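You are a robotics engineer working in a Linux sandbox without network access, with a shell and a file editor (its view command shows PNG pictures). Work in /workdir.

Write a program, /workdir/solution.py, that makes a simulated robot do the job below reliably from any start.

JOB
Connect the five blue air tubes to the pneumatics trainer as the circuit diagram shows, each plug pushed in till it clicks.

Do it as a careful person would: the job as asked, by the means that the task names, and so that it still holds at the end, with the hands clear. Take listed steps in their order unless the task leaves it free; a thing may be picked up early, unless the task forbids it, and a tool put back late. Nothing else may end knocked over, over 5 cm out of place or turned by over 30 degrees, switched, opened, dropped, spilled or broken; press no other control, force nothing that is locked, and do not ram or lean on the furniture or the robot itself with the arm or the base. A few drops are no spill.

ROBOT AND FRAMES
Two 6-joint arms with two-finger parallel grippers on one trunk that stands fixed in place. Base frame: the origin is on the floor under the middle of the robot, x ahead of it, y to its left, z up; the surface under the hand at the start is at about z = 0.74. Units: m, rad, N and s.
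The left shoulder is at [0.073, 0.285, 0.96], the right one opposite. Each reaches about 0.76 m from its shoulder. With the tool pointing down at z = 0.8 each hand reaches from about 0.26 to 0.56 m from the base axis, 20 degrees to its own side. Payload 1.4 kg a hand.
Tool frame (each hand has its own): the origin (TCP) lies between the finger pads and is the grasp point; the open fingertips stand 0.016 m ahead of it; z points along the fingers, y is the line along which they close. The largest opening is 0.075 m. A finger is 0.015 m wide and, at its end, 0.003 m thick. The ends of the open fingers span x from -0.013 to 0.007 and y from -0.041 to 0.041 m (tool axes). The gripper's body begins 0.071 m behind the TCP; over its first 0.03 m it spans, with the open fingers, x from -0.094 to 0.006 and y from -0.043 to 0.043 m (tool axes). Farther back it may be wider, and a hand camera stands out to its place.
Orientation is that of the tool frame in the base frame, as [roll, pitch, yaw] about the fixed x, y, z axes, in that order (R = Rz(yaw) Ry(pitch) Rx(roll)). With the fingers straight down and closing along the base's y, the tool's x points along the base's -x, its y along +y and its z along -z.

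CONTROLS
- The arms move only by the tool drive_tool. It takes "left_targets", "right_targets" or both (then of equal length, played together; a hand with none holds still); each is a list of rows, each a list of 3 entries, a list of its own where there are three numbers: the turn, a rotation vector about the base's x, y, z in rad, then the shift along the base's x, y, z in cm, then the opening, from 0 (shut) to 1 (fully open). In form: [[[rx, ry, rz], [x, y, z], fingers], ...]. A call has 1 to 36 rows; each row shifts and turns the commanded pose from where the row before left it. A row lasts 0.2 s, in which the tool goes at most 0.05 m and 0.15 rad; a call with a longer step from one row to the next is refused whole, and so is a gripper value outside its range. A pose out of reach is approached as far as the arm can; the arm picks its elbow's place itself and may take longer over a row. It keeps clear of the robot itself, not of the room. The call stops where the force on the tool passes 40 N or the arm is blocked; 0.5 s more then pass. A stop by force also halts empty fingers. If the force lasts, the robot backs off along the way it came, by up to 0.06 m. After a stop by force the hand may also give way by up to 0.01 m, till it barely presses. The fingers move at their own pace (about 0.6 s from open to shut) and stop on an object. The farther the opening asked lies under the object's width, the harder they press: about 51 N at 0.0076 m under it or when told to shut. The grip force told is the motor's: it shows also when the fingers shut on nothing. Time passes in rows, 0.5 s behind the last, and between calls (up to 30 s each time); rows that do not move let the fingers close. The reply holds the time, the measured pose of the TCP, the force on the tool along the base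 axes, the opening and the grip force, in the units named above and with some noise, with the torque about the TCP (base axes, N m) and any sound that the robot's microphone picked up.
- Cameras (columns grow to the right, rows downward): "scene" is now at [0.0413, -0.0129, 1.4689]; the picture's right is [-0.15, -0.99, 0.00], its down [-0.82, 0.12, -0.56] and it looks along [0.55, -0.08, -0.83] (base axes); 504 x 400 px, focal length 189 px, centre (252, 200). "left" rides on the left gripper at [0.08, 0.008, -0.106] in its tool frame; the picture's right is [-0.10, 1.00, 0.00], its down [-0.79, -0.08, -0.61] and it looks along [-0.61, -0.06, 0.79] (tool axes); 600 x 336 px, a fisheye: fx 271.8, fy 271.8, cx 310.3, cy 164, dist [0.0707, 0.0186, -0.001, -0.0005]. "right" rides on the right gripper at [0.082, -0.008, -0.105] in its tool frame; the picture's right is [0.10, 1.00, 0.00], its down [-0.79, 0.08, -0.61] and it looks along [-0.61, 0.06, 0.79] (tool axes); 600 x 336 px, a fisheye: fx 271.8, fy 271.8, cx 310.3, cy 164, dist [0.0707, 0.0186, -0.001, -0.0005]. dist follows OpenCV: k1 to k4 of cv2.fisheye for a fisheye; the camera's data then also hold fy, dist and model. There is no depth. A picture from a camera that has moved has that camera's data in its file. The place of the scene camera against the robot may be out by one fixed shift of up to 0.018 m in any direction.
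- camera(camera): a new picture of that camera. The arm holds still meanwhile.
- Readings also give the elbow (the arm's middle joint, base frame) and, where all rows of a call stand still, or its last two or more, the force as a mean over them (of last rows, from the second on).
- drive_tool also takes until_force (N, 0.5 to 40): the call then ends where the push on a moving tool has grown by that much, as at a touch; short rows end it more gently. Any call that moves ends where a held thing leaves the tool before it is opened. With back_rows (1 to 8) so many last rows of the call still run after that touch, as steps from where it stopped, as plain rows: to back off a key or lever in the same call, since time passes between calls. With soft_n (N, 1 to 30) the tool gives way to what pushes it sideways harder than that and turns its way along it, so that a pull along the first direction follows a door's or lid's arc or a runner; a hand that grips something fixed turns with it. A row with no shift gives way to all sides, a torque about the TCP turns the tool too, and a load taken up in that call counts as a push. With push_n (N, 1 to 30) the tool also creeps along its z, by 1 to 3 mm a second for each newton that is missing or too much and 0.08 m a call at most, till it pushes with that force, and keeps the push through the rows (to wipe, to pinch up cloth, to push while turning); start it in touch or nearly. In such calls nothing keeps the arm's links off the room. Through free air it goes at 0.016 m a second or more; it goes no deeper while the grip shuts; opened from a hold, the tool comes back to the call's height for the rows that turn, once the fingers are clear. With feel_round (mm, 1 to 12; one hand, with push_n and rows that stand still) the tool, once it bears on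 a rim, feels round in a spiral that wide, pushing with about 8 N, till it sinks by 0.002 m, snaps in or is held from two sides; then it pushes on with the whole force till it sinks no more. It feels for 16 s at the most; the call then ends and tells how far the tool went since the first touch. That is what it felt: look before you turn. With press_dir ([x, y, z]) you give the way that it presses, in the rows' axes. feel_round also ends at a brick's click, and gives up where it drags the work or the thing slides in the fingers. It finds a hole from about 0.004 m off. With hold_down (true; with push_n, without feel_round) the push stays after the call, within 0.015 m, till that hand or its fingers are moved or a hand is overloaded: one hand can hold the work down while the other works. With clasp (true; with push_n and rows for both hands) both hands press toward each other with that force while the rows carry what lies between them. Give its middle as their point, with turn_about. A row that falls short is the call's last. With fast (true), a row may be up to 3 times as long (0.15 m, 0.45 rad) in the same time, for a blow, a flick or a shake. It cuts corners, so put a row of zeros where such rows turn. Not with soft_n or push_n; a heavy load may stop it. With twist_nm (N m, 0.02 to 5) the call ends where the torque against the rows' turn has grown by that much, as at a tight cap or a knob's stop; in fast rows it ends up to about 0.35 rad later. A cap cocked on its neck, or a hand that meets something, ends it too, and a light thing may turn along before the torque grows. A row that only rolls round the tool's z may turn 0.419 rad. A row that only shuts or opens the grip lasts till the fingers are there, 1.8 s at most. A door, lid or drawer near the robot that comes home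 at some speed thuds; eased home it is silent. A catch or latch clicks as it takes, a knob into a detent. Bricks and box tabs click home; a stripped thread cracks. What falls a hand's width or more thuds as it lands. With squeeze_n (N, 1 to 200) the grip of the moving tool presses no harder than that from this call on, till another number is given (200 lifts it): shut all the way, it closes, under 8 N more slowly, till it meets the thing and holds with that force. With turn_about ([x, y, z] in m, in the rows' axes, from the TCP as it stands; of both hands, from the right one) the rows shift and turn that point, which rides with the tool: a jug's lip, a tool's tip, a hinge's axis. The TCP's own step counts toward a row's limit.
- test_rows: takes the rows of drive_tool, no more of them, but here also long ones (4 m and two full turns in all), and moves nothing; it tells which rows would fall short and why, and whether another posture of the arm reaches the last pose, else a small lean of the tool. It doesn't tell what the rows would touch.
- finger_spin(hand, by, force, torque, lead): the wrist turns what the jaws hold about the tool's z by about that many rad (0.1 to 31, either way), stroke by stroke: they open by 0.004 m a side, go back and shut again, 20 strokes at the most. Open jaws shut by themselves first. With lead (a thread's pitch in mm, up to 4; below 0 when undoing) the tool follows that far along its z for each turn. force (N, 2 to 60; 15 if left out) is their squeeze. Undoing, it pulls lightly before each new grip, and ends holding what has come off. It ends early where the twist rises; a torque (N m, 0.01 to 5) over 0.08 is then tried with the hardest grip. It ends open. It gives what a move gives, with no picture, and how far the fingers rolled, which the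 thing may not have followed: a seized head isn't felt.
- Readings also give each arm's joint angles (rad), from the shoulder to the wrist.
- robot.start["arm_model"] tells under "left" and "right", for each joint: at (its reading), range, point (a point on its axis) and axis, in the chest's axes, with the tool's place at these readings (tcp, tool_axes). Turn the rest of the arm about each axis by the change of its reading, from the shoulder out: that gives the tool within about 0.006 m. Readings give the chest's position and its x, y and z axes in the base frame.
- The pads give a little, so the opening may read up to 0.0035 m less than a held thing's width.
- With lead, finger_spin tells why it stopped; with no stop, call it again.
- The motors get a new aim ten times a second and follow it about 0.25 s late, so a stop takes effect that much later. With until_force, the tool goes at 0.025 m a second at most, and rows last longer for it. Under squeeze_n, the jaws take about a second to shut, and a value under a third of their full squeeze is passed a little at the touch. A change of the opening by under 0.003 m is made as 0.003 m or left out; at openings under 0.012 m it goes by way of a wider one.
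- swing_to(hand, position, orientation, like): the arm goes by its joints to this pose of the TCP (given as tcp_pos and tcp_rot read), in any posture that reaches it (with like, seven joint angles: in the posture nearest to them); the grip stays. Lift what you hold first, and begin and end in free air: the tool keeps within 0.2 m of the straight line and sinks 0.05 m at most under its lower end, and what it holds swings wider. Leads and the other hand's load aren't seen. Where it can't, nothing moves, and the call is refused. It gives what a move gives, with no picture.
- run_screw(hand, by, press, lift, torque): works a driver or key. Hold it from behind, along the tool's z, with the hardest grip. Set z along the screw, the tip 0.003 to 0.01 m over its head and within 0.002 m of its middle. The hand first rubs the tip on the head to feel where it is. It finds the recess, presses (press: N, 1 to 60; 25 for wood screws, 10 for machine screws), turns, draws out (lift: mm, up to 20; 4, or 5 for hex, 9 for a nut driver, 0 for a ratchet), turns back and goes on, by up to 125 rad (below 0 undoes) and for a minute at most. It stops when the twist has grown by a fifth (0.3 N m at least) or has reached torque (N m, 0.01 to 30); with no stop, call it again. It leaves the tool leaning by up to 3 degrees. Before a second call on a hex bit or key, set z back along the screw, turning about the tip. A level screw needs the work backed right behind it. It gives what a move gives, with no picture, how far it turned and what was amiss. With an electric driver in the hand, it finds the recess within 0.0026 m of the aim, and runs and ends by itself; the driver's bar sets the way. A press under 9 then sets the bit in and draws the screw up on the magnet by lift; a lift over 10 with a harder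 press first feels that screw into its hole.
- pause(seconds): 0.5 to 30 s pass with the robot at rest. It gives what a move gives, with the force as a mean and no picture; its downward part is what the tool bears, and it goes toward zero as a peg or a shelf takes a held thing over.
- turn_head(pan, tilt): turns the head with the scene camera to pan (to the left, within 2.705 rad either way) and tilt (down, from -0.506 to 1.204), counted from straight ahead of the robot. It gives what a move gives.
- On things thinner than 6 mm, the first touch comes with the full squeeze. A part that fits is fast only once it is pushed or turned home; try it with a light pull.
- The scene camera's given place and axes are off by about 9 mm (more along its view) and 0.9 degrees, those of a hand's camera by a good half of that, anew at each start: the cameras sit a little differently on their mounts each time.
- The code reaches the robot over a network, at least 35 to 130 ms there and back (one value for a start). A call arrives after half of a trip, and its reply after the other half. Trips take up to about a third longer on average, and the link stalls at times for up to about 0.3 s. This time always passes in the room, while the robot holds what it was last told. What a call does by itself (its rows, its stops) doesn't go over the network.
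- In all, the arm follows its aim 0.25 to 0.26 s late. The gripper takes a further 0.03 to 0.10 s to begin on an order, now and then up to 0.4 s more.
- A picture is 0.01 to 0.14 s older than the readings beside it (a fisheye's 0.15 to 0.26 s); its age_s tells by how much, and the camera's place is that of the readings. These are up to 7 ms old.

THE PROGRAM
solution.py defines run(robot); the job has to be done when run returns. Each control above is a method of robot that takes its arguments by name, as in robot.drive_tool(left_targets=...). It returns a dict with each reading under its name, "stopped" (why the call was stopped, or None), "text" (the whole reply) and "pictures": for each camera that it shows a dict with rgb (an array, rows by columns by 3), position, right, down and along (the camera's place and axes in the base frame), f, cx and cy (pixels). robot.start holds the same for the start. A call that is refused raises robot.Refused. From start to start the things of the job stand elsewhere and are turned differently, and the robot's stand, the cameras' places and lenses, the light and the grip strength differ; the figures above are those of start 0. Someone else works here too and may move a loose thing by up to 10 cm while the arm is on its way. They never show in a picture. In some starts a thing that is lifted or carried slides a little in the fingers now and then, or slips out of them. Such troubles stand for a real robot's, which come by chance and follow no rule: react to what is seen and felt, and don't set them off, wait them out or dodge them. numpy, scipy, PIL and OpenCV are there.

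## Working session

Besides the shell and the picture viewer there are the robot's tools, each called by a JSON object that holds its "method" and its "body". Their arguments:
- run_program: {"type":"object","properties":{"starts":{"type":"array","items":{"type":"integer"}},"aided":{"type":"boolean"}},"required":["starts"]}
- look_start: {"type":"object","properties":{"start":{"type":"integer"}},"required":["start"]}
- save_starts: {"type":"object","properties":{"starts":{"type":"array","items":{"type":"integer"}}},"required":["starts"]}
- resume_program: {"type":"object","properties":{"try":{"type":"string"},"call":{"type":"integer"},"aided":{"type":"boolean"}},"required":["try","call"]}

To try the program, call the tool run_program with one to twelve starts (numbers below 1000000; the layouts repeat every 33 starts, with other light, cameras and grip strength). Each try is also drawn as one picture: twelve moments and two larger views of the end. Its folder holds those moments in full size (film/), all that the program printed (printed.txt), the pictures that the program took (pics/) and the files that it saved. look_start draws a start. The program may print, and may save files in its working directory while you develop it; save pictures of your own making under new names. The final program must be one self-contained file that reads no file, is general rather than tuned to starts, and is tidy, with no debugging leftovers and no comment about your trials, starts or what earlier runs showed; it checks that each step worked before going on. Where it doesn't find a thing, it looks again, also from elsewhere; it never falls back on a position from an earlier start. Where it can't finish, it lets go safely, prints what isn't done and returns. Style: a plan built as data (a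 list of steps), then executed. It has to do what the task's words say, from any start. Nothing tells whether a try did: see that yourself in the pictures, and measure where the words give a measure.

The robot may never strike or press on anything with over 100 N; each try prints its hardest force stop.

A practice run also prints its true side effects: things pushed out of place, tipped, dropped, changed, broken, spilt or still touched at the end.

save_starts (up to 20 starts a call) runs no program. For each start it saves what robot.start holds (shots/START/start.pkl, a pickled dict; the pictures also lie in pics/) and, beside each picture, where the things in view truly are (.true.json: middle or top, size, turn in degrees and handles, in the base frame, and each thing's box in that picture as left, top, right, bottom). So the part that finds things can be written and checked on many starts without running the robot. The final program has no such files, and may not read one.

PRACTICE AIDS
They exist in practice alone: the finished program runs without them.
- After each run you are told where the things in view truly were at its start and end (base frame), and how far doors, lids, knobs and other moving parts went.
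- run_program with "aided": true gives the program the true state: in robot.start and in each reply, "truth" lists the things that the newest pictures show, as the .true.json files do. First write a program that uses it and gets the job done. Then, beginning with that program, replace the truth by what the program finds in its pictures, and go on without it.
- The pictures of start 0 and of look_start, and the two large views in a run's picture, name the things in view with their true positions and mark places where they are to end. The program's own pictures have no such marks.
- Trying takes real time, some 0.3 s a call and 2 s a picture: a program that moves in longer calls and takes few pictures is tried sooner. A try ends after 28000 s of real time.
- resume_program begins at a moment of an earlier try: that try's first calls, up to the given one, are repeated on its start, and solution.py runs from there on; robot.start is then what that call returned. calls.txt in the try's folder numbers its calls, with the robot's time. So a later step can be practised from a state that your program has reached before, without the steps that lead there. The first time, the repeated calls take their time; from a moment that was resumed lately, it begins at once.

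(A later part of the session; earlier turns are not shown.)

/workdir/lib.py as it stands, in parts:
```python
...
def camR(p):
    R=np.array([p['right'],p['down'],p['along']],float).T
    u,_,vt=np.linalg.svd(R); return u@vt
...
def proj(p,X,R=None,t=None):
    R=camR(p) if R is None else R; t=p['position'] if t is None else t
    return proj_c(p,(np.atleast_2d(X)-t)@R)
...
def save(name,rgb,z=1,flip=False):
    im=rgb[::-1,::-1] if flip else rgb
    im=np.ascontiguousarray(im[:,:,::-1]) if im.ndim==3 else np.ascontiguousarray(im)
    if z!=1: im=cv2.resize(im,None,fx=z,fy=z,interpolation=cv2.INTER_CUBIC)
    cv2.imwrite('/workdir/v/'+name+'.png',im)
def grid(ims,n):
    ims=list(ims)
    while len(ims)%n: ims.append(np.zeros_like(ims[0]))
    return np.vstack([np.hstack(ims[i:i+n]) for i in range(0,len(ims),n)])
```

```bash
cd /workdir; cat ba.py; echo ------; cat ba2.py; echo ------; cat ba3.py; echo -----; cat t5.py; ls runs; ls body*
```

```text
from lib import *
def blue(rgb):
    f=cv2.GaussianBlur(rgb.astype(np.float32),(0,0),0.6)
    return (f[...,2]-f[...,0])/(f.sum(2)+30)
def det_ports(p):
    b=blue(p['rgb']); out=[]
    for th in (0.13,0.10,0.07,0.04):
        m=(b>th).astype(np.uint8)
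        cs,h=cv2.findContours(m,cv2.RETR_CCOMP,cv2.CHAIN_APPROX_NONE)
        for i,c in enumerate(cs):
            if h[0,i,3]>=0:
                par=cs[h[0,i,3]]; A=cv2.contourArea(par); a=cv2.contourArea(c)
                if 40<A<1200 and 0.08*A<a<0.6*A and A>0.85*cv2.contourArea(cv2.convexHull(par)):
                    mk=np.zeros_like(m); cv2.drawContours(mk,[c],-1,1,-1)
                    w=mk*np.clip(th+0.03-b,0,0.1); ys,xs=np.nonzero(mk)
                    q=np.array([(w[ys,xs]*xs).sum()/w.sum(),(w[ys,xs]*ys).sum()/w.sum()])
                    if all(np.linalg.norm(q-o)>5 for o in out): out.append(q)
    return np.array(out).reshape(-1,2)
def det_dots(p):
    g=p['rgb'].astype(np.float32); g=cv2.GaussianBlur(g[...,2],(0,0),0.5); out=[]
    for th in (0.8,0.7,0.6):
      top=cv2.dilate(g,np.ones((15,15)))
      m=((g>th*top)&(top>90)).astype(np.uint8)
      n,lab,st,ce=cv2.connectedComponentsWithStats(m,connectivity=4)
      for i in range(1,n):
        x,y,w,h,a=st[i]
        if 8<a<200 and x>3 and y>3 and x+w<596 and y+h<332:
            ys,xs=np.nonzero(lab==i); ev=np.linalg.eigvalsh(np.cov(xs,ys)+np.eye(2)/12)
            if ev[0]>0.4*ev[1] and a>0.93*4*np.pi*np.sqrt(ev[0]*ev[1]):
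                if all(np.linalg.norm(ce[i]-o)>4 for o in out): out.append(ce[i])
    return np.array(out).reshape(-1,2)
def det_brass(p):
    f=cv2.GaussianBlur(p['rgb'].astype(np.float32),(0,0),0.6)
    m=(((f[...,0]-f[...,2])/(f[...,0]+f[...,2]+20)>0.45)&(f[...,1]>0.5*f[...,0])).astype(np.uint8)
    n,lab,st,ce=cv2.connectedComponentsWithStats(m)
    return np.array([ce[i] for i in range(1,n) if 12<st[i,4]<600]).reshape(-1,2)
if __name__=='__main__':
    L=pickle.load(open('runs/007_start28/log.pkl','rb'))
    rays=[]
    ims=[]
    for l in L[1:]:
        p=l['pic']; D=det_dots(p)
        for d in ray_c(p,D)@camR(p).T: rays.append((p['position'],d))
        im=p['rgb'].copy()
        for q,c in((D,(255,0,255)),(det_ports(p),(0,255,0)),(det_brass(p),(0,255,255))):
            for u in q: cv2.circle(im,tuple(np.round(u).astype(int)),7,c,1)
        ims.append(im[::-1,::-1])
    save('a',grid(ims[:4],2))
    O=np.array([r[0] for r in rays]);D=np.array([r[1] for r in rays])
    best=[]
    for x in np.arange(0.6,0.8,0.005):
        X=O+D*((x-O[:,0])/D[:,0])[:,None]
        for z in np.arange(0.8,1,0.005): best.append(((abs(X[:,2]-z)<0.012).sum(),x,z))
    print(sorted(best)[-5:])
    _,x,z=max(best); X=O+D*((x-O[:,0])/D[:,0])[:,None]; print(np.round(np.sort(X[abs(X[:,2]-z)<0.012,1]),3))
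------
from ba import *
import sys
from scipy.sparse import lil_matrix
run=sys.argv[1]; st=int(run.split('start')[1])
L=pickle.load(open(run+'/log.pkl','rb'))[1:]
T={}
for c in ['scene','left','right']:
    for t in json.load(open(f'shots/{st}/pics/000_{c}.true.json'))['things']: T[(t['name'],tuple(t['centre']))]=t
dg=[t for k,t in T.items() if k[0]=='circuit diagram'][0]; pl=[t for k,t in T.items() if k[0]=='tube plug']
PC=np.array([t['centre'] for t in pl]); a=np.radians([t['yaw']+90 for t in pl]); PD=np.c_[np.cos(a),np.sin(a),0*a]
U=np.array([0,.08,.126,.172,.247,.293,.358,.404,.479,.609])
# g: x,y,yaw,z, U[1:], dotx,dotz,doty,dotscale, brass offset, brass dz
g=np.r_[dg['centre'][0]-0.15,dg['centre'][1]+0.265,np.radians(dg['yaw']+90),0.775,U[1:],0.15,0.903,-0.08,0.6,0.015,0.002]
def model(g):
    Rz=Ro.from_euler('z',g[2]).as_matrix(); u=np.r_[0,g[4:13]]
    P=np.c_[0*u,-u,0*u+g[3]]@Rz.T+[g[0],g[1],0]
    D=np.c_[0*u+g[13],g[15]-u*g[16],0*u+g[14]]@Rz.T+[g[0],g[1],0]
    return np.vstack([P,D,PC-g[17]*PD+[0,0,g[18]]])
dets=[[det_ports(l['pic']),det_dots(l['pic']),det_brass(l['pic'])] for l in L]
R0=[camR(l['pic']) for l in L]
def pose(i,x): return Ro.from_rotvec(x[:3]).as_matrix()@R0[i],L[i]['pic']['position']+x[3:]
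def assoc(i,x,M,tol):
    uv=proj(L[i]['pic'],M,*pose(i,x)); o=[]
    for k in range(3):
        for d in dets[i][k]:
            e=np.linalg.norm(uv[k*10:k*10+10]-d,axis=1); j=e.argmin()
            if e[j]<tol: o.append((k*10+j,*d,e[j]))
    return np.array(o).reshape(-1,4)
X=np.zeros((len(L),6)); M=model(g); rng=np.random.default_rng(0)
for i in range(len(L)):
    best=(-1,)
    for _ in range(600):
        x=np.r_[rng.normal(0,0.03,3),rng.normal(0,0.005,3)]; o=assoc(i,x,M,12); s=(1-(o[:,3]/12)**2).sum()
        if s>best[0]: best=(s,x)
    X[i]=best[1]
for tol in (12,8,5,3,2.5):
    M=model(g); O=[assoc(i,X[i],M,tol) for i in range(len(L))]
    def res(v):
        g=v[:19];X=v[19:].reshape(-1,6);M=model(g);r=[]
        for i,o in enumerate(O):
            j=o[:,0].astype(int); w=np.where(j<20,1/0.3,1/1.2)
            r.append(((proj(L[i]['pic'],M[j],*pose(i,X[i]))-o[:,1:3])*w[:,None]).ravel()); r.append(X[i]/np.r_[[0.05]*3,[0.015]*3])
        return np.concatenate(r)
    n=len(res(np.r_[g,X.ravel()])); S=lil_matrix((n,19+X.size)); S[:,:19]=1; k=0
    for i,o in enumerate(O): S[k:k+2*len(o)+6,19+6*i:25+6*i]=1; k+=2*len(o)+6
    s=least_squares(res,np.r_[g,X.ravel()],jac_sparsity=S,loss='soft_l1',x_scale='jac',max_nfev=30)
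    g=s.x[:19];X=s.x[19:].reshape(-1,6)
    print(tol,sum(len(o) for o in O),np.round(g,4))
M=model(g);O=[assoc(i,X[i],M,2.5) for i in range(len(L))]; A=np.vstack(O)
print([np.median(A[(A[:,0]//10)==k,3]) for k in range(3)], np.round(np.diff(np.r_[0,g[4:13]]),4))
for i,l in enumerate(L):
    h=l['cam']; R,t=pose(i,X[i]); tcp=np.array(l['read'][h+'_tcp_pos']); d=t+R@R0[i].T@(tcp-l['pic']['position'])-tcp
    if i%2==0: print(h,[int(((O[i][:,0]//10)==k).sum()) for k in range(3)],np.round(np.degrees(X[i,:3]),1),np.round(X[i,3:]*1000,1),'tcp',np.round(d*1000,1),l['read'][h+'_joint angles'])
pickle.dump((g,X,O,M),open(run+'/ba.pkl','wb'))
------
from ba import *
import sys
np.set_printoptions(suppress=True,linewidth=170)
run=sys.argv[1]; st=int(run.split('start')[1])
L=pickle.load(open(run+'/log.pkl','rb'))[1:]
g0,X,O,M0=pickle.load(open(run+'/ba.pkl','rb'))
S=pickle.load(open(f'shots/{st}/start.pkl','rb')); AM=S['arm_model']
U=np.array([0,.080,.125,.170,.2425,.2875,.3575,.4025,.4725,.595])
J=[0,1,3,4,5,6]
def chain(h,q):
    m=AM[h]; R=np.eye(3); t=np.zeros(3); P=[];A=[]
    for j in J:
        a=R@np.array(m['axis'][j]); a/=np.linalg.norm(a); p=R@np.array(m['point'][j])+t
        P.append(p);A.append(a)
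        Q=Ro.from_rotvec(a*(q[j]-m['at'][j])).as_matrix(); R=Q@R; t=Q@(t-p)+p
    c=np.array([0,0,0.96])
    return np.array(P)+c,np.array(A),R@np.array(m['tcp'])+t+c
pre=[]
for l in L:
    h=l['cam'];P,A,tcp=chain(h,l['read'][h+'_joint angles'])
    Rt=Ro.from_euler('xyz',l['read'][h+'_tcp_rot']).as_matrix()
    ms=[(1,(P[1]+P[2])/2,1.2),(2,(P[2]+P[3])/2,1.0),(3,P[4],0.45),(4,P[5],0.4),(5,tcp-0.09*Rt[:,2]-0.03*Rt[:,0],0.7)]
    tau=np.array([sum(A[j]@np.cross(c-P[j],[0,0,-9.81*m]) for k,c,m in ms if k>=j) for j in range(6)])
    pre.append((P,A,tau,np.linalg.norm(tcp-l['read'][h+'_tcp_pos'])))
print('fk err',max(p[3] for p in pre)); print('tau range',np.min([p[2] for p in pre],0),np.max([p[2] for p in pre],0))
def model(g):
    Rz=Ro.from_euler('z',g[2]).as_matrix()
    P=np.c_[0*U,-U,0*U+g[3]]@Rz.T+[g[0],g[1],0]
    D=np.c_[0*U,-(U-0.3)*g[8],0*U+g[7]]@Ro.from_euler('z',g[6]).as_matrix().T+[g[4],g[5],0]
    return np.vstack([P,D,M0[20:]+g[9:12]])
g=np.r_[g0[:4],M0[10:20,0].mean(),M0[10,1]-0.18,0,M0[10,2],0.603,0,0,0]
def pose(i,a,mode,e=None):
    P,A,tau,_=pre[i]; p=L[i]['pic']; R=camR(p); t=p['position'].copy()
    t=t+R@a[9:12]; R=R@Ro.from_rotvec(a[6:9]).as_matrix()
    d=a[:6].copy()
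    if mode>=1: d+=a[12:18]*tau
    if mode>=2: d+=a[18:24]*np.tanh(tau/0.1)
    for j in range(5,-1,-1):
        Q=Ro.from_rotvec(A[j]*d[j]).as_matrix(); R=Q@R; t=Q@(t-P[j])+P[j]
    if mode>=3:
        Q=Ro.from_rotvec(a[24:27]).as_matrix(); R=Q@R; t=Q@(t-P[0])+P[0]+a[27:30]
    return R,t
sig=np.r_[[0.04]*6,[0.01]*3,[0.005]*3,[0.01]*6,[0.01]*6,[0.01]*3,[0.005]*3]
good=[i for i in range(len(L)) if len(O[i])>=5]
for mode in range(4):
    def res(v,raw=False):
        M=model(v[:12]); r=[]
        for i in good:
            o=O[i]; a=v[12:42] if L[i]['cam']=='left' else v[42:72]
            j=o[:,0].astype(int); w=np.where(j<20,1/0.3,1/1.2); e=proj(L[i]['pic'],M[j],*pose(i,a,mode))-o[:,1:3]
            r.append(np.c_[j,e,0*j+i] if raw else (e*w[:,None]).ravel())
        if raw: return np.vstack(r)
        return np.concatenate(r+[v[12:42]/sig,v[42:]/sig,v[9:12]/0.002])
    s=least_squares(res,np.r_[g,np.zeros(60)],loss='soft_l1',x_scale='jac',max_nfev=15); v=s.x; E=res(v,True)
    print('mode',mode,'rms',[np.sqrt(np.mean(E[E[:,0]//10==k,1:3]**2)).round(2) for k in range(3)],v[:12].round(4))
    for a in (v[12:42],v[42:]): print('  off',np.degrees(a[:6]).round(2),'mnt',np.degrees(a[6:9]).round(2),(a[9:12]*1e3).round(1),'c',(a[12:18]*1e3).round(1),'b',np.degrees(a[18:24]).round(2),(a[24:]*1e3).round(1))
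-----
from lib import *
run='runs/007_start28'
L=pickle.load(open(run+'/log.pkl','rb'))[1:]
g,X,O,M=pickle.load(open(run+'/ba.pkl','rb'))
def pose(i): return Ro.from_rotvec(X[i,:3]).as_matrix()@camR(L[i]['pic']),L[i]['pic']['position']+X[i,3:]
def rect(i,o,a,b,na,nb):
    G=o+np.arange(na)[None,:,None]*a+np.arange(nb)[:,None,None]*b
    uv=proj(L[i]['pic'],G.reshape(-1,3),*pose(i)).reshape(nb,na,2).astype(np.float32)
    return cv2.remap(L[i]['pic']['rgb'],uv[...,0],uv[...,1],cv2.INTER_CUBIC)
nd=[((o[:,0]//10)==1).sum() for o in O]; ids=[i for i in np.argsort(nd)[::-1][:12]]
dy=(M[19]-M[10]); dy/=np.linalg.norm(dy)
for lean in range(10,36,2):
    dn=np.array([-np.sin(np.radians(lean)),0,-np.cos(np.radians(lean))])
    ims=np.array([rect(i,M[10]-0.04*dy-0.11*dn,dy*.001,dn*.001,440,270) for i in ids]).astype(float)
    bl=np.clip((ims[...,2]-ims[...,0])/(ims.sum(3)+30)+0.05,0,1)[:,125:]
    print(lean,round((bl.mean(0)**2).sum(),1),end='; ')
    if lean==20: med=np.percentile(ims,65,axis=0).astype(np.uint8)
fr=np.median([rect(i,M[0]+[0.010,0.07,0.10],np.array([0,-.0005,0]),np.array([0,0,-.0005]),1500,320) for i in range(48) if ((O[i][:,0]//10)==0).sum()>=7],axis=0).astype(np.uint8)
med=cv2.resize(med,None,fx=2,fy=2,interpolation=cv2.INTER_CUBIC)
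top=rect(13,np.array([0.52,0.25,0.744]),np.array([0,-.00025,0]),np.array([-.00025,0,0]),620,540)
save('a',np.vstack([fr,np.hstack([med,top])]))
002_start1
005_start1
006_start1
007_start1
007_start28
008_start1
009_start1
010_start1
011_start1
012_start1
013_start1
014_start1
014_start28
014_start7
015_start1
016_start1
body.py
body_push.py
```

```bash
cd /workdir; cat body_push.py; echo -----; cat body.py; echo; python3 -c "
import pickle,numpy as np
S=pickle.load(open('shots/1/start.pkl','rb'))
for k,v in S.items():
    if k not in('pictures','text','truth'): print(k,v)
for c,p in S['pictures'].items(): print(c,{k:v for k,v in p.items() if k!='rgb'})
"; cat shots/1/pics/000_scene.true.json | head -c 1500
```

```text
def plugs(r): return [t for t in r['truth'] if t['name']=='tube plug']
def near(r,p): return min(plugs(r),key=lambda t:np.linalg.norm(np.array(t['centre'])-p))
def run(robot):
    b=B(robot); th=0.33; dyaw=-np.radians(2.6); kin=Kin(AM['left'])
    b.cmd['left']=[np.array([0.448,0.305,0.793]),tool(th,dyaw),0.0]
    pos=lambda: np.array(b.r['left_tcp_pos'])
    q0=np.array(b.r['left_joint angles'])[JN]
    try:
        b.go(left=([0.452,0.3058,0.7932],None),step=0.002)
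        b.go(left=([0.459,0.3058,0.7932],None),step=0.002)
        K=np.array([80,80,80,11,10,10.])
        qd=kin.ik(np.array([0.461,0.3055,0.7935]),tool(th,dyaw),q0); J=kin.jac(qd,np.array([0.033,0,-0.008]))
        P=lambda F: kin.fk(qd+J.T@np.r_[F,0,0,0,0,0]/K)[:2]
        for Fs in [[2,5],[8,10],[14,14,14,10],[14,18,18,18,14,10],[14,18,22,22,22,18,14,10]]:
            r=play(b,'left',[P(F) for F in Fs])
            t=near(b.cam('left'),pos()); print(t['centre'],t['tilt'])
            if pos()[0]>0.467 or r['stopped']: break
        r=b.cam('left'); print(near(r,pos())); b.cam('right')
        b.go(left=(pos(),tool(th,dyaw)),still=1)
        b.go(left=(None,None,0.35),still=2)
        b.go(left=(b.cmd['left'][0]+[-0.02,0,0.08],None),still=2)
        r=b.cam('left'); print(near(r,[0.48,0.305,0.785])); b.cam('right');b.cam('scene')
    finally: b.dump()
-----
def plugs(r): return [t for t in r['truth'] if t['name']=='tube plug']
def near(r,p): return min(plugs(r),key=lambda t:np.linalg.norm(np.array(t['centre'])-p))
def run(robot):
    b=B(robot); th=0.33; dyaw=-np.radians(2.6); kin=Kin(AM['left']); R0=tool(th,dyaw)
    b.cmd['left']=[np.array([0.448,0.305,0.793]),R0,0.0]
    off=R0.T@np.array([0.033,0,-0.008])
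    pos=lambda: np.array(b.r['left_tcp_pos'])
    tip=lambda: pos()+R_of(b.r['left_tcp_rot'])@off
    q0=np.array(b.r['left_joint angles'])[JN]; K=np.array([80,80,80,11,10,10.])
    hole=np.array([0.4577,0.3048,0.7936])+R0@off
    bias=np.zeros(3)
    try:
      for dy,dz in OFFS:
        tg=hole+[0,dy/1e3,dz/1e3]
        for k in range(10):
            c=tg-R0@off+bias
            b.go(left=(c+[-0.012,0,0],R0),step=0.01,quiet=True)
            b.go(left=(c+[0.005,0,0],R0),step=0.003,quiet=True)
            e=tg-tip(); print('  ',np.round(e*1e3,1),end='')
            if abs(e[1:]).max()<0.0005: break
            bias[1:]+=0.5*e[1:]
        print('\noffset',np.round((tip()-hole)*1e3,1))
        qd=kin.ik(pos(),R_of(b.r['left_tcp_rot']),q0); J=kin.jac(qd,R0@off)
        P=lambda F: kin.fk(qd+J.T@np.r_[F,0,0,0,0,0]/K)[:2]
        r=play(b,'left',[P(F) for F in [2,5]]); print('at 5N',np.round((tip()-hole)*1e3,1))
        r=play(b,'left',[P(F) for F in [9,13,17,21,24,24,24,20,16,12,8,4]]); print('after',np.round((tip()-hole)*1e3,1))
        if 'snap' in r['text']: break
      t=near(b.cam('left'),pos()); print(t['centre'],t['tilt'])
    finally: b.dump()

stopped None
clock 0.0
left_tcp_pos [0.3039, 0.1393, 1.0068]
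left_tcp_rot [3.138, 0.0, 3.138]
left_ft_force [-0.2, -0.2, -0.7]
left_moment [-0.01, -0.01, 0.01]
left_opening 0.0749
left_grip_force 0.1
left_joint angles [0.511, 0.229, 0.0, 1.464, 1.452, 1.574, 0.508]
left_elbow [0.13, 0.2611, 1.217]
right_tcp_pos [0.2974, -0.1508, 1.0069]
right_tcp_rot [3.138, -0.003, -3.14]
right_ft_force [-0.2, 0.4, -0.6]
right_moment [-0.01, 0.01, 0.0]
right_opening 0.0749
right_grip_force 0.1
right_joint angles [0.485, 0.183, 0.0, 1.52, 1.44, 1.566, 0.483]
right_elbow [0.1199, -0.268, 1.2199]
chest position [0.0, 0.0001, 0.9601]
chest axes [[1.0, -0.0004, 0.0], [0.0004, 1.0, 0.0], [0.0, 0.0, 1.0]]
head pan, tilt [0.033, 1.117]
arm_model {'left': {'at': [0.51156, 0.22829, 0.0, 1.46363, 1.45159, 1.57429, 0.50807], 'range': [[-2.58309, 3.01942], [-1.53589, 2.05949], [0.0, 0.0], [0.03491, 3.05433], [-1.53589, 1.53589], [0.03491, 3.10669], [-2.05949, 2.05949]], 'point': [[0.06, 0.3, -0.0409], [0.0774, 0.2902, 0.0], [0.0774, 0.2902, 0.0], [0.1295, 0.2609, 0.2571], [0.348, 0.1383, 0.2871], [0.3823, 0.1191, 0.213], [0.3478, 0.1386, 0.1778]], 'axis': [[0.0, 0.0, -1.0], [0.4895, 0.872, 0.0], [0.0, 0.0, 0.0], [0.4895, 0.872, 0.0], [0.4895, 0.872, 0.0], [0.872, -0.4895, -0.0021], [0.0001, -0.004, 1.0]], 'slides': [False, False, False, False, False, False, False], 'tcp': [0.3038, 0.1393, 0.0468], 'tool_axes': [[-1.0, 0.0033, 0.0002], [0.0033, 1.0, 0.004], [-0.0001, 0.004, -1.0]]}, 'right': {'at': [0.48555, 0.18291, 0.0, 1.51948, 1.43972, 1.56573, 0.48363], 'range': [[-2.58309, 3.01942], [-1.53589, 2.05949], [0.0, 0.0], [0.03491, 3.05433], [-1.53589, 1.53589], [0.03491, 3.10669], [-2.05949, 2.05949]], 'point': [[0.06, -0.3, -0.0409], [0.0777, -0.2906, 0.0], [0.0777, -0.2906, 0.0], [0.1201, -0.2682, 0.2596], [0.3419, -0.1512, 0.287], [0.3768, -0.1328, 0.2129],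 [0.3418, -0.1511, 0.1777]], 'axis': [[0.0, 0.0, 1.0], [-0.4666, 0.8845, 0.0], [0.0, 0.0, 0.0], [-0.4666, 0.8845, 0.0], [-0.4666, 0.8845, 0.0], [-0.8845, -0.4666, 0.0004], [-0.0027, 0.0043, -1.0]], 'slides': [False, False, False, False, False, False, False], 'tcp': [0.2974, -0.1506, 0.0468], 'tool_axes': [[-1.0, -0.0018, 0.0027], [-0.0018, 1.0, 0.0043], [-0.0027, 0.0043, -1.0]]}}
scene {'position': array([0.0294, 0.0025, 1.4574]), 'right': array([ 0.0326, -0.9995,  0.    ]), 'down': array([-0.8984, -0.0293, -0.4382]), 'along': array([ 0.438 ,  0.0143, -0.8989]), 'f': 257.7, 'cx': 252.0, 'cy': 200.0, 'age_s': 0.123}
right {'position': array([ 0.2173, -0.1596,  1.1131]), 'right': array([-0.0993,  0.995 ,  0.0051]), 'down': array([0.7892, 0.0757, 0.6095]), 'along': array([ 0.606 ,  0.0645, -0.7928]), 'f': 271.8, 'cx': 310.3, 'cy': 164.0, 'fy': 271.8, 'dist': array([ 0.0707,  0.0186, -0.001 , -0.0005]), 'model': 'fisheye', 'age_s': 0.212}
left {'position': array([0.2246, 0.1468, 1.1131]), 'right': array([0.101 , 0.9949, 0.0044]), 'down': array([ 0.7875, -0.0826,  0.6107]), 'along': array([ 0.6079, -0.0583, -0.7918]), 'f': 271.8, 'cx': 310.3, 'cy': 164.0, 'fy': 271.8, 'dist': array([ 0.0707,  0.0186, -0.001 , -0.0005]), 'model': 'fisheye', 'age_s': 0.243}
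{"time_s": 0.0, "things": [{"name": "blue air tube", "centre": [0.287, 0.289, 0.744], "corners": [[0.229, 0.256, 0.743], [0.376, 0.252, 0.746], [0.371, 0.336, 0.746], [0.226, 0.314, 0.743]], "top_z": 0.746, "box": [135, 198, 172, 252]}, {"name": "tube plug", "centre": [0.39, 0.338, 0.746], "size": [0.012, 0.012, 0.042], "yaw": -87.0, "tilt": 90, "foot_top_z": [0.74, 0.752], "box": [141, 186, 146, 199]}, {"name": "tube plug", "centre": [0.395, 0.254, 0.746], "size": [0.012, 0.012, 0.042], "yaw": -87.0, "tilt": 90, "foot_top_z": [0.74, 0.752], "box": [169, 186, 174, 199]}, {"name": "blue air tube", "centre": [0.278, 0.154, 0.744], "corners": [[0.223, 0.117, 0.743], [0.37, 0.125, 0.746], [0.358, 0.208, 0.746], [0.215, 0.174, 0.743]], "top_z": 0.746, "box": [183, 201, 216, 257]}, {"name": "tube plug", "centre": [0.377, 0.211, 0.746], "size": [0.012, 0.012, 0.042], "yaw": -82.0, "tilt": 90, "foot_top_z": [0.74, 0.752], "box": [183, 192, 187, 204]}, {"name": "tube plug", "centre": [0.389, 0.128, 0.746], "size": [0.012, 0.012, 0.042], "yaw": -82.0, "tilt": 90, "foot_top_z": [0.74, 0.752], "box": [211, 189, 215, 202]}, {"name": "blue air tube", "centre": [0.293, -0.016, 0.744], "corners": [[0.379, -0.06, 0.746], [0.382, 0.024, 0.746], [0.235, 0.015, 0.743], [0.233, -0.043, 0.743]], "top_z": 0.746, "box": [243, 199, 277, 254]}, {"name": "tube plug", "centre": [0.401, 0.023, 0.746], "size": [0.012, 0.012, 0.042], "yaw": -92.0, "tilt": 90, "foot_top_z": [0.74, 0.752], "box": [246, 187, 
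```

View /workdir/start0/pics/000_scene.png

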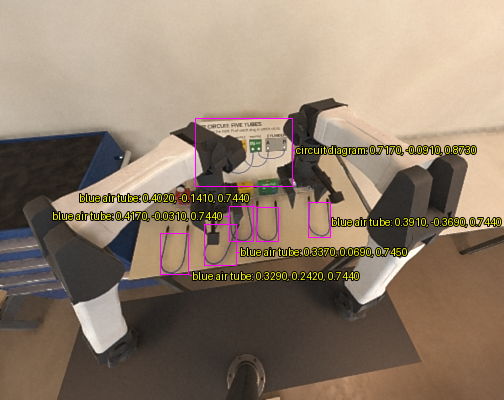

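```bash
cd /workdir; python3 -c "
from lib import *
L=pickle.load(open('runs/007_start28/log.pkl','rb'))[1:]
for i,l in enumerate(L):
    h=l['cam']; print(i,h,l['read'][h+'_tcp_pos'],np.round(l['read'][h+'_tcp_rot'],2))
save('a',grid([L[i]['pic']['rgb'][::-1,::-1] for i in (0,2,6,10,13,20)],2),1.3)
"
```

```text
0 left [0.4584, -0.0919, 0.9518] [-3.13  0.71  2.82]
1 left [0.4106, 0.2171, 0.8586] [ 3.14  0.76 -3.11]
2 left [0.4953, 0.2745, 0.8004] [3.14 0.44 2.82]
3 left [0.3744, 0.134, 0.9474] [3.14 0.51 3.  ]
4 left [0.4763, 0.1912, 0.8005] [ 3.14  0.4  -3.04]
5 left [0.3567, 0.33, 0.9493] [ 3.14  0.63 -3.  ]
6 left [0.4406, -0.0497, 0.9515] [-3.14  0.56 -2.98]
7 left [0.4296, 0.288, 0.8021] [ 3.14  0.35 -2.83]
8 left [0.449, 0.1562, 0.8572] [-3.14  0.49  3.03]
9 left [0.4629, 0.1676, 0.8014] [-3.14  0.46  2.86]
10 left [0.4624, 0.2822, 0.8009] [3.13 0.34 2.83]
11 left [0.435, 0.2468, 0.8579] [-3.14  0.33  2.96]
12 left [0.4686, -0.0701, 0.8615] [-3.14  0.45 -3.09]
13 left [0.4685, 0.3115, 0.948] [3.14 0.35 3.05]
14 left [0.3654, 0.0875, 0.8582] [ 3.14  0.55 -2.83]
15 left [0.4097, 0.3355, 0.7999] [ 3.14  0.36 -2.82]
16 left [0.4264, 0.1268, 0.949] [-3.14  0.5  -2.94]
17 left [0.3989, 0.3063, 0.8012] [3.14 0.43 2.88]
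18 left [0.3597, -0.1041, 0.95] [ 3.14  0.79 -2.89]
19 left [0.4734, 0.3251, 0.9485] [-3.14  0.71 -2.86]
20 left [0.4633, 0.2503, 0.7999] [ 3.14  0.32 -2.85]
21 left [0.4343, 0.3061, 0.7976] [3.14 0.42 2.82]
22 left [0.4924, 0.2124, 0.8015] [-3.14  0.44  2.8 ]
23 left [0.3656, -0.082, 0.8015] [-3.14  0.27 -2.9 ]
24 right [0.4325, -0.3043, 0.8607] [ 3.14  0.43 -3.1 ]
25 right [0.3713, 0.0278, 0.8013] [3.14 0.32 2.88]
26 right [0.4185, -0.2345, 0.9458] [-3.14  0.44 -3.1 ]
27 right [0.3829, -0.1532, 0.8013] [ 3.14  0.35 -2.83]
28 right [0.4123, -0.2513, 0.7997] [-3.14  0.35  2.9 ]
29 right [0.4885, -0.2414, 0.8003] [-3.14  0.46  3.08]
30 right [0.4439, 0.094, 0.7986] [-3.14  0.32 -3.03]
31 right [0.365, 0.0715, 0.9449] [-3.14  0.33 -2.89]
32 right [0.437, -0.0907, 0.8031] [-3.14  0.45 -2.81]
33 right [0.4572, -0.2608, 0.7978] [-3.14  0.38 -2.88]
34 right [0.3554, -0.0142, 0.8604] [3.14 0.74 2.92]
35 right [0.4022, -0.303, 0.8] [-3.14  0.44 -2.84]
36 right [0.4608, 0.0654, 0.8616] [ 3.14  0.66 -3.02]
37 right [0.4389, -0.2789, 0.946] [-3.13  0.59 -3.1 ]
38 right [0.4216, -0.1057, 0.8598] [3.14 0.79 2.86]
39 right [0.4949, -0.2167, 0.8008] [-3.14  0.4  -2.8 ]
40 right [0.4694, -0.1738, 0.9463] [-3.14  0.58  2.94]
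41 right [0.3608, 0.0973, 0.951] [ 3.14  0.67 -3.13]
42 right [0.4361, 0.1003, 0.8074] [-3.14  0.3  -3.  ]
43 right [0.3687, -0.0827, 0.8061] [-3.14  0.46 -2.86]
44 right [0.4653, 0.0809, 0.9511] [3.13 0.74 2.88]
45 right [0.4118, 0.0393, 0.8509] [-3.14  0.46 -2.98]
46 right [0.419, -0.1153, 0.7931] [ 3.14  0.27 -2.91]
47 right [0.454, -0.2517, 0.7929] [ 3.14  0.49 -3.11]
```

View /workdir/v/a.png

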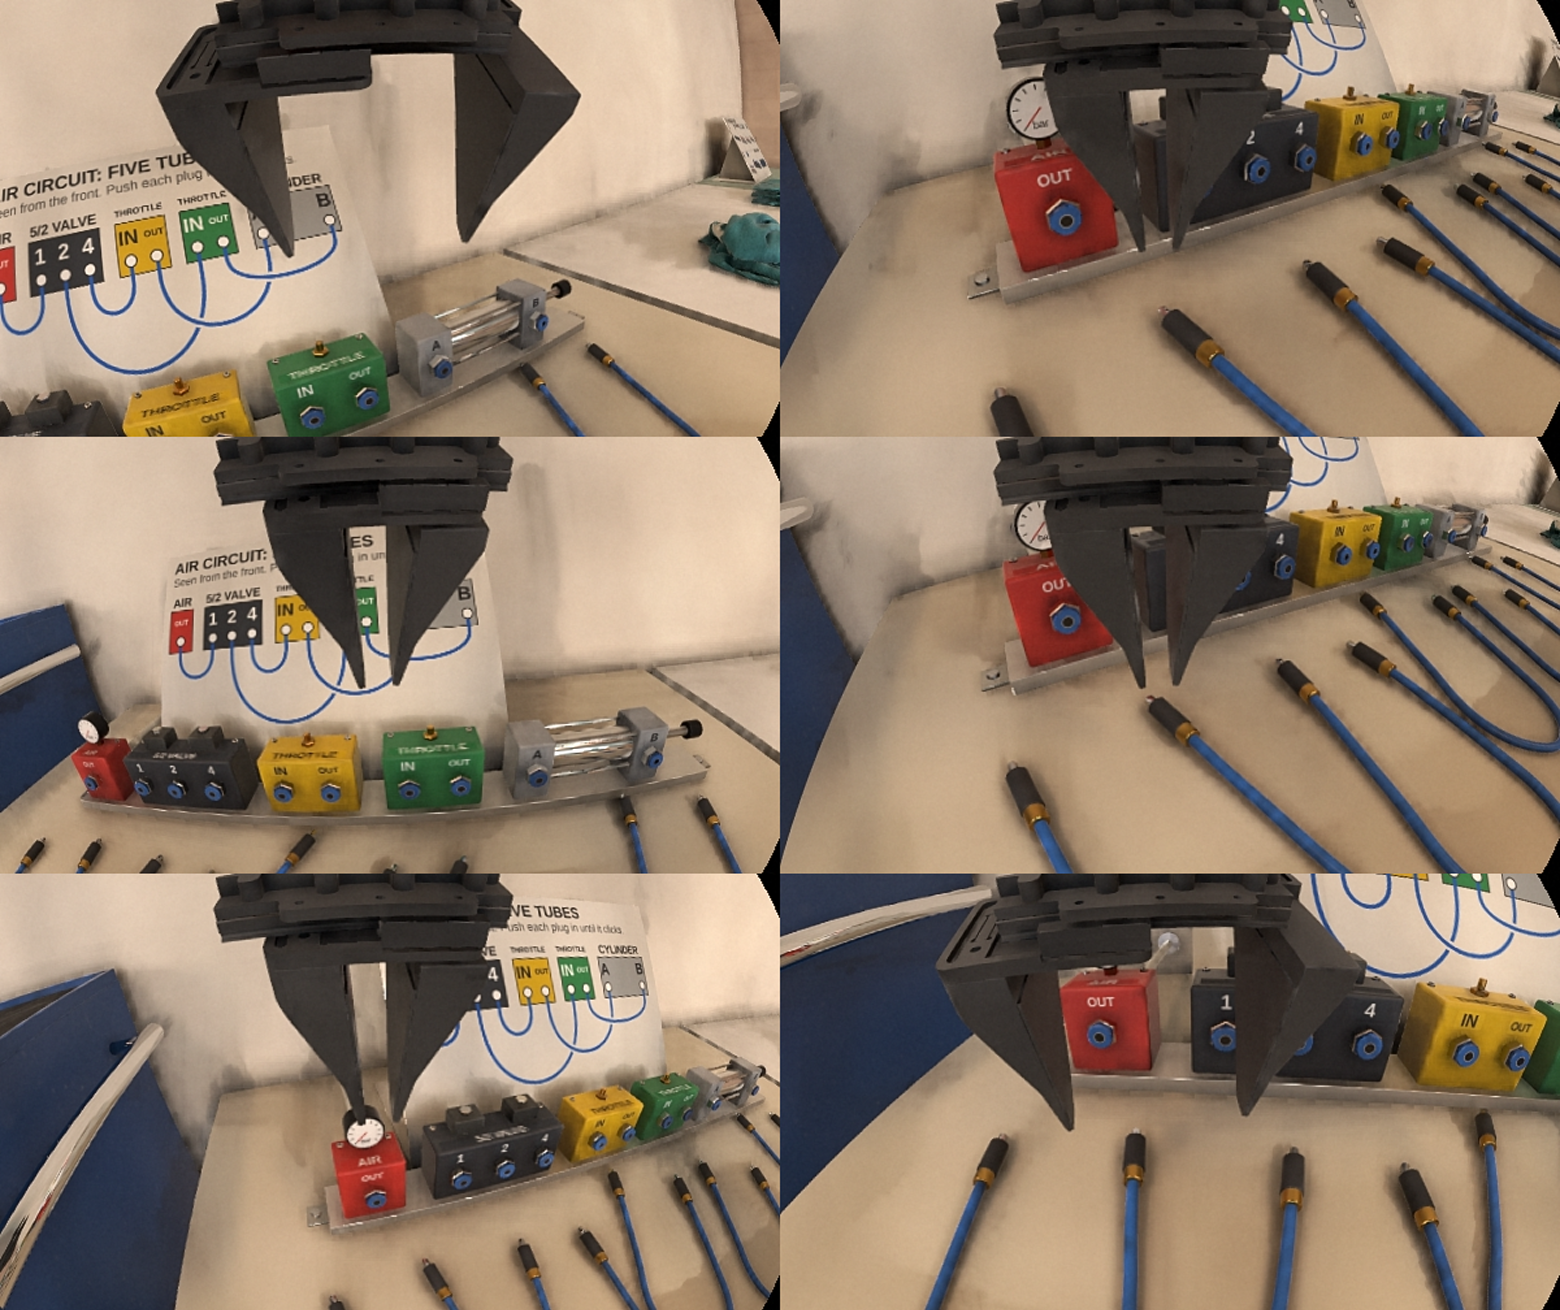

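```bash
cd /workdir; python3 -c "
from lib import *
ims=[]
for r in ('008_start1','009_start1','013_start1'):
  L=pickle.load(open('runs/'+r+'/log.pkl','rb'))
  for i,l in enumerate(L):
    h=l['cam']
    if h=='left':
        print(len(ims),r,i,l['read'][h+'_tcp_pos'],np.round(l['read'][h+'_tcp_rot'],2),l['read'][h+'_opening'])
        ims.append(l['pic']['rgb'][::-1,::-1][90:290,210:410])
save('a',grid(ims[:20],5),1.6)
"
```

```text
0 008_start1 1 [0.3793, 0.3357, 0.7693] [-3.14  0.33 -3.14] 0.0297
1 008_start1 2 [0.3777, 0.3353, 0.7538] [-3.14  0.33 -3.14] 0.0297
2 008_start1 4 [0.3782, 0.3357, 0.7537] [ 3.14  0.34 -3.13] 0.0102
3 008_start1 5 [0.3743, 0.3369, 0.7846] [ 3.14  0.32 -3.13] 0.0102
4 008_start1 7 [0.4493, 0.3047, 0.7925] [-3.14  0.33  3.1 ] 0.0102
5 008_start1 8 [0.4486, 0.3041, 0.791] [-3.14  0.34  3.1 ] 0.0102
6 008_start1 9 [0.4471, 0.3042, 0.7887] [-3.14  0.33  3.1 ] 0.0102
7 008_start1 10 [0.4465, 0.3049, 0.7882] [-3.14  0.33  3.1 ] 0.0102
8 008_start1 12 [0.4489, 0.3052, 0.7873] [-3.14  0.33  3.1 ] 0.0102
9 008_start1 13 [0.4536, 0.305, 0.788] [-3.14  0.33  3.1 ] 0.0102
10 008_start1 14 [0.4568, 0.3051, 0.7888] [-3.14  0.33  3.1 ] 0.0102
11 008_start1 15 [0.4578, 0.3051, 0.7869] [-3.14  0.32  3.1 ] 0.0102
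12 008_start1 16 [0.4581, 0.3051, 0.7864] [-3.14  0.31  3.1 ] 0.0102
13 008_start1 17 [0.4592, 0.3051, 0.7847] [-3.14  0.3   3.1 ] 0.0102
14 008_start1 18 [0.4628, 0.3051, 0.7839] [-3.13  0.29  3.1 ] 0.0102
15 008_start1 19 [0.4647, 0.3051, 0.7824] [-3.14  0.28  3.1 ] 0.0102
16 008_start1 20 [0.466, 0.3049, 0.7824] [-3.13  0.28  3.1 ] 0.0106
17 008_start1 22 [0.4502, 0.3059, 0.8636] [-3.14  0.32  3.1 ] 0.0264
18 009_start1 1 [0.4477, 0.3062, 0.7927] [-3.14  0.33  3.1 ] 0.0102
19 009_start1 3 [0.4588, 0.3046, 0.7944] [-3.14  0.3   3.1 ] 0.0102
20 009_start1 5 [0.4638, 0.3057, 0.7993] [-3.13  0.16  3.1 ] 0.0102
21 009_start1 7 [0.4396, 0.3051, 0.8751] [3.14 0.32 3.1 ] 0.0264
22 013_start1 0 [0.4617, 0.3046, 0.7936] [-3.14  0.34  3.09] 0.0102
23 013_start1 1 [0.4631, 0.3047, 0.7943] [-3.14  0.34  3.09] 0.0102
24 013_start1 2 [0.4639, 0.3045, 0.7942] [3.14 0.34 3.09] 0.0102
25 013_start1 3 [0.465, 0.3045, 0.7948] [3.14 0.34 3.09] 0.0102
26 013_start1 4 [0.4692, 0.3047, 0.7935] [-3.14  0.36  3.09] 0.0102
27 013_start1 5 [0.4692, 0.3047, 0.7935] [-3.14  0.36  3.09] 0.0102
28 013_start1 7 [0.453, 0.304, 0.8724] [3.14 0.32 3.1 ] 0.0264
```

View /workdir/v/a.png

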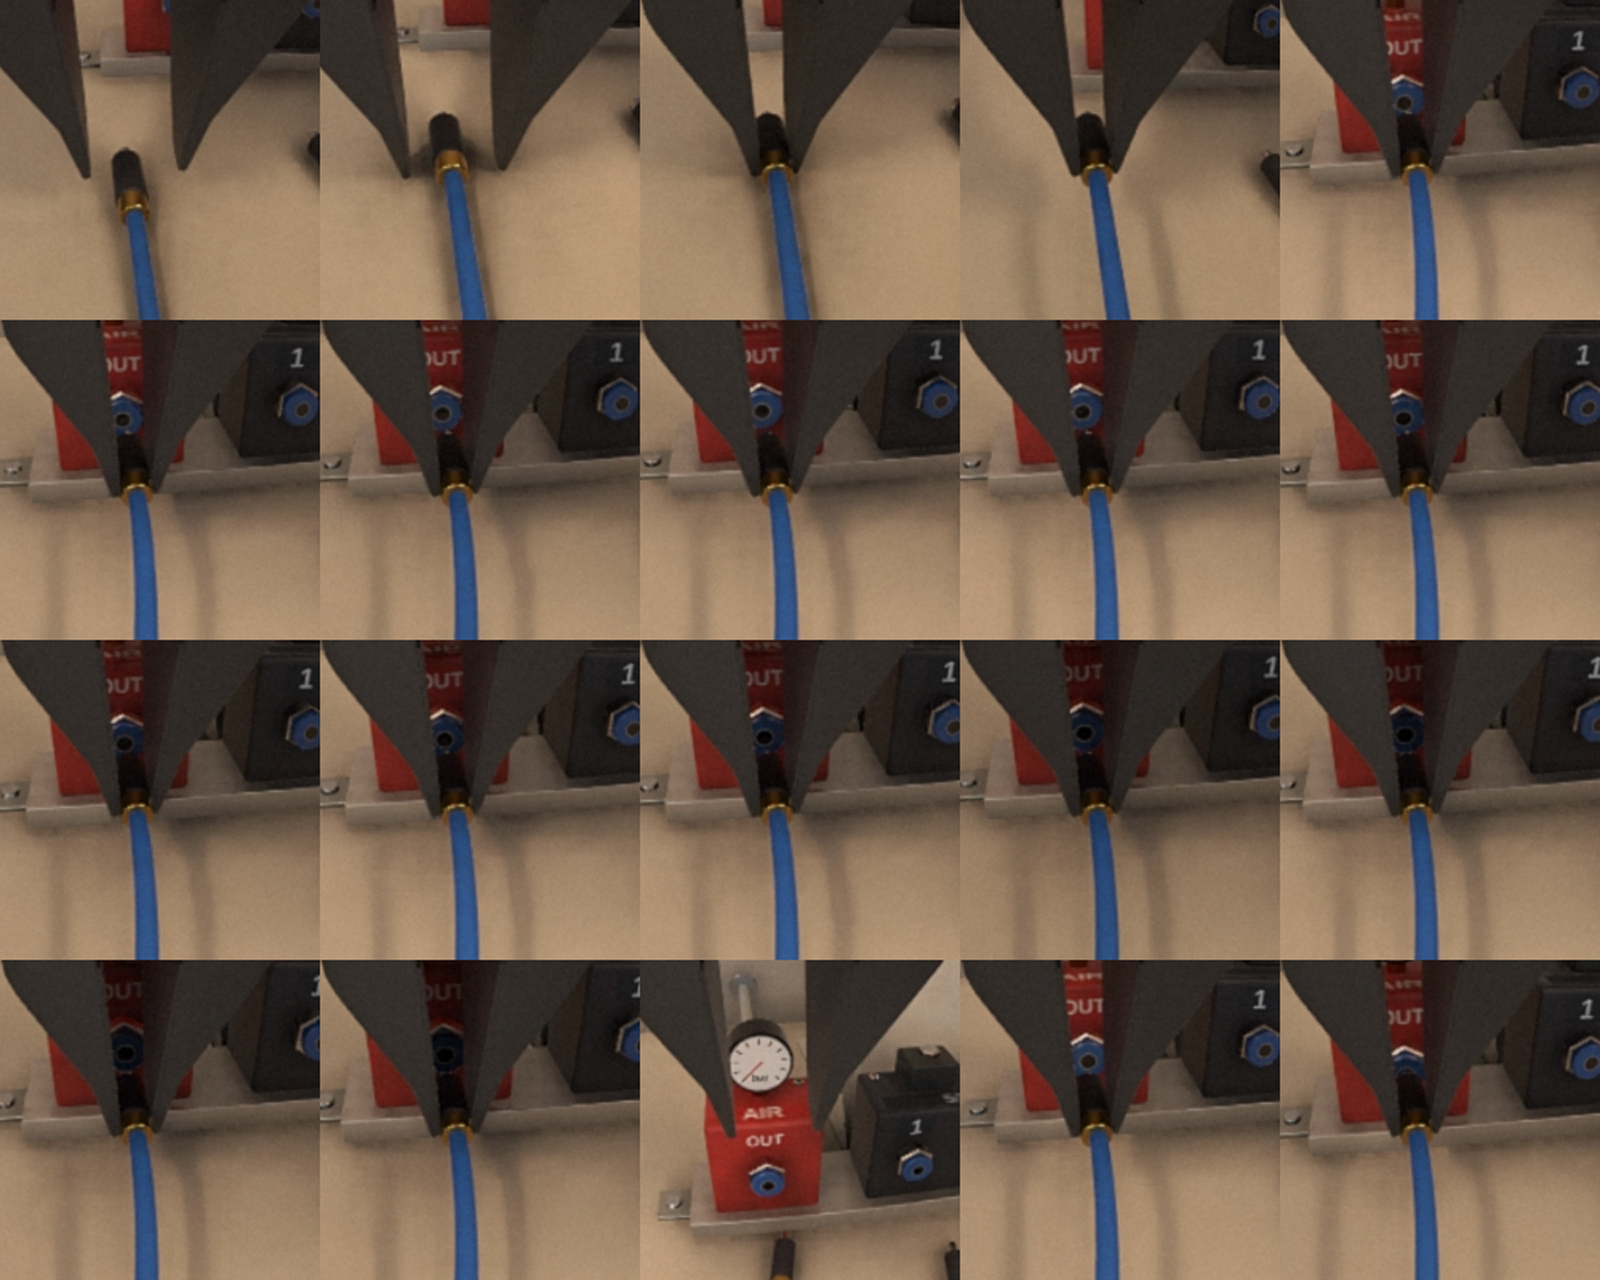

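```bash
cd /workdir; python3 -c "
from lib import *
L=pickle.load(open('runs/007_start28/log.pkl','rb'))[1:]
g,X,O,M=pickle.load(open('runs/007_start28/ba.pkl','rb'))
ims=[]
for i,js in ((20,(0,1,3,4,5)),(6,(0,2,4,8,9)),(6,(10,12,14,17,19))):
    p=L[i]['pic'];R=Ro.from_rotvec(X[i,:3]).as_matrix()@camR(p)
    for j in js:
        u=proj(p,M[j],R,p['position']+X[i,3:])[0]
        ims.append(cv2.getRectSubPix(p['rgb'],(40,40),tuple(u))[::-1,::-1])
for s in range(5):
    S=pickle.load(open(f'shots/{s}/start.pkl','rb')); p=S['pictures']['left']; print(S['left_opening'],p['f'],p['cx'],p['cy'])
    Rt=Ro.from_euler('xyz',S['left_tcp_rot']).as_matrix()
    u=proj(p,np.array(S['left_tcp_pos'])+Rt@[0.003,0.039,0.016])[0]
    ims.append(cv2.getRectSubPix(p['rgb'],(40,40),tuple(u))[::-1,::-1])
save('a',grid(ims,5),7)
print([pickle.load(open(f'shots/{s}/start.pkl','rb'))['left_opening'] for s in range(35)])
"
```

```text
0.0749 271.8 310.3 164.0
0.0749 271.8 310.3 164.0
0.0749 271.8 310.3 164.0
0.0749 271.8 310.3 164.0
0.0749 271.8 310.3 164.0
[0.0749, 0.0749, 0.0749, 0.0749, 0.0749, 0.0752, 0.0749, 0.0751, 0.075, 0.075, 0.075, 0.075, 0.075, 0.075, 0.075, 0.075, 0.0752, 0.075, 0.075, 0.0749, 0.0749, 0.0751, 0.0749, 0.0749, 0.0749, 0.0751, 0.0751, 0.0749, 0.0749, 0.0751, 0.075, 0.0749, 0.075, 0.075, 0.0751]
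```

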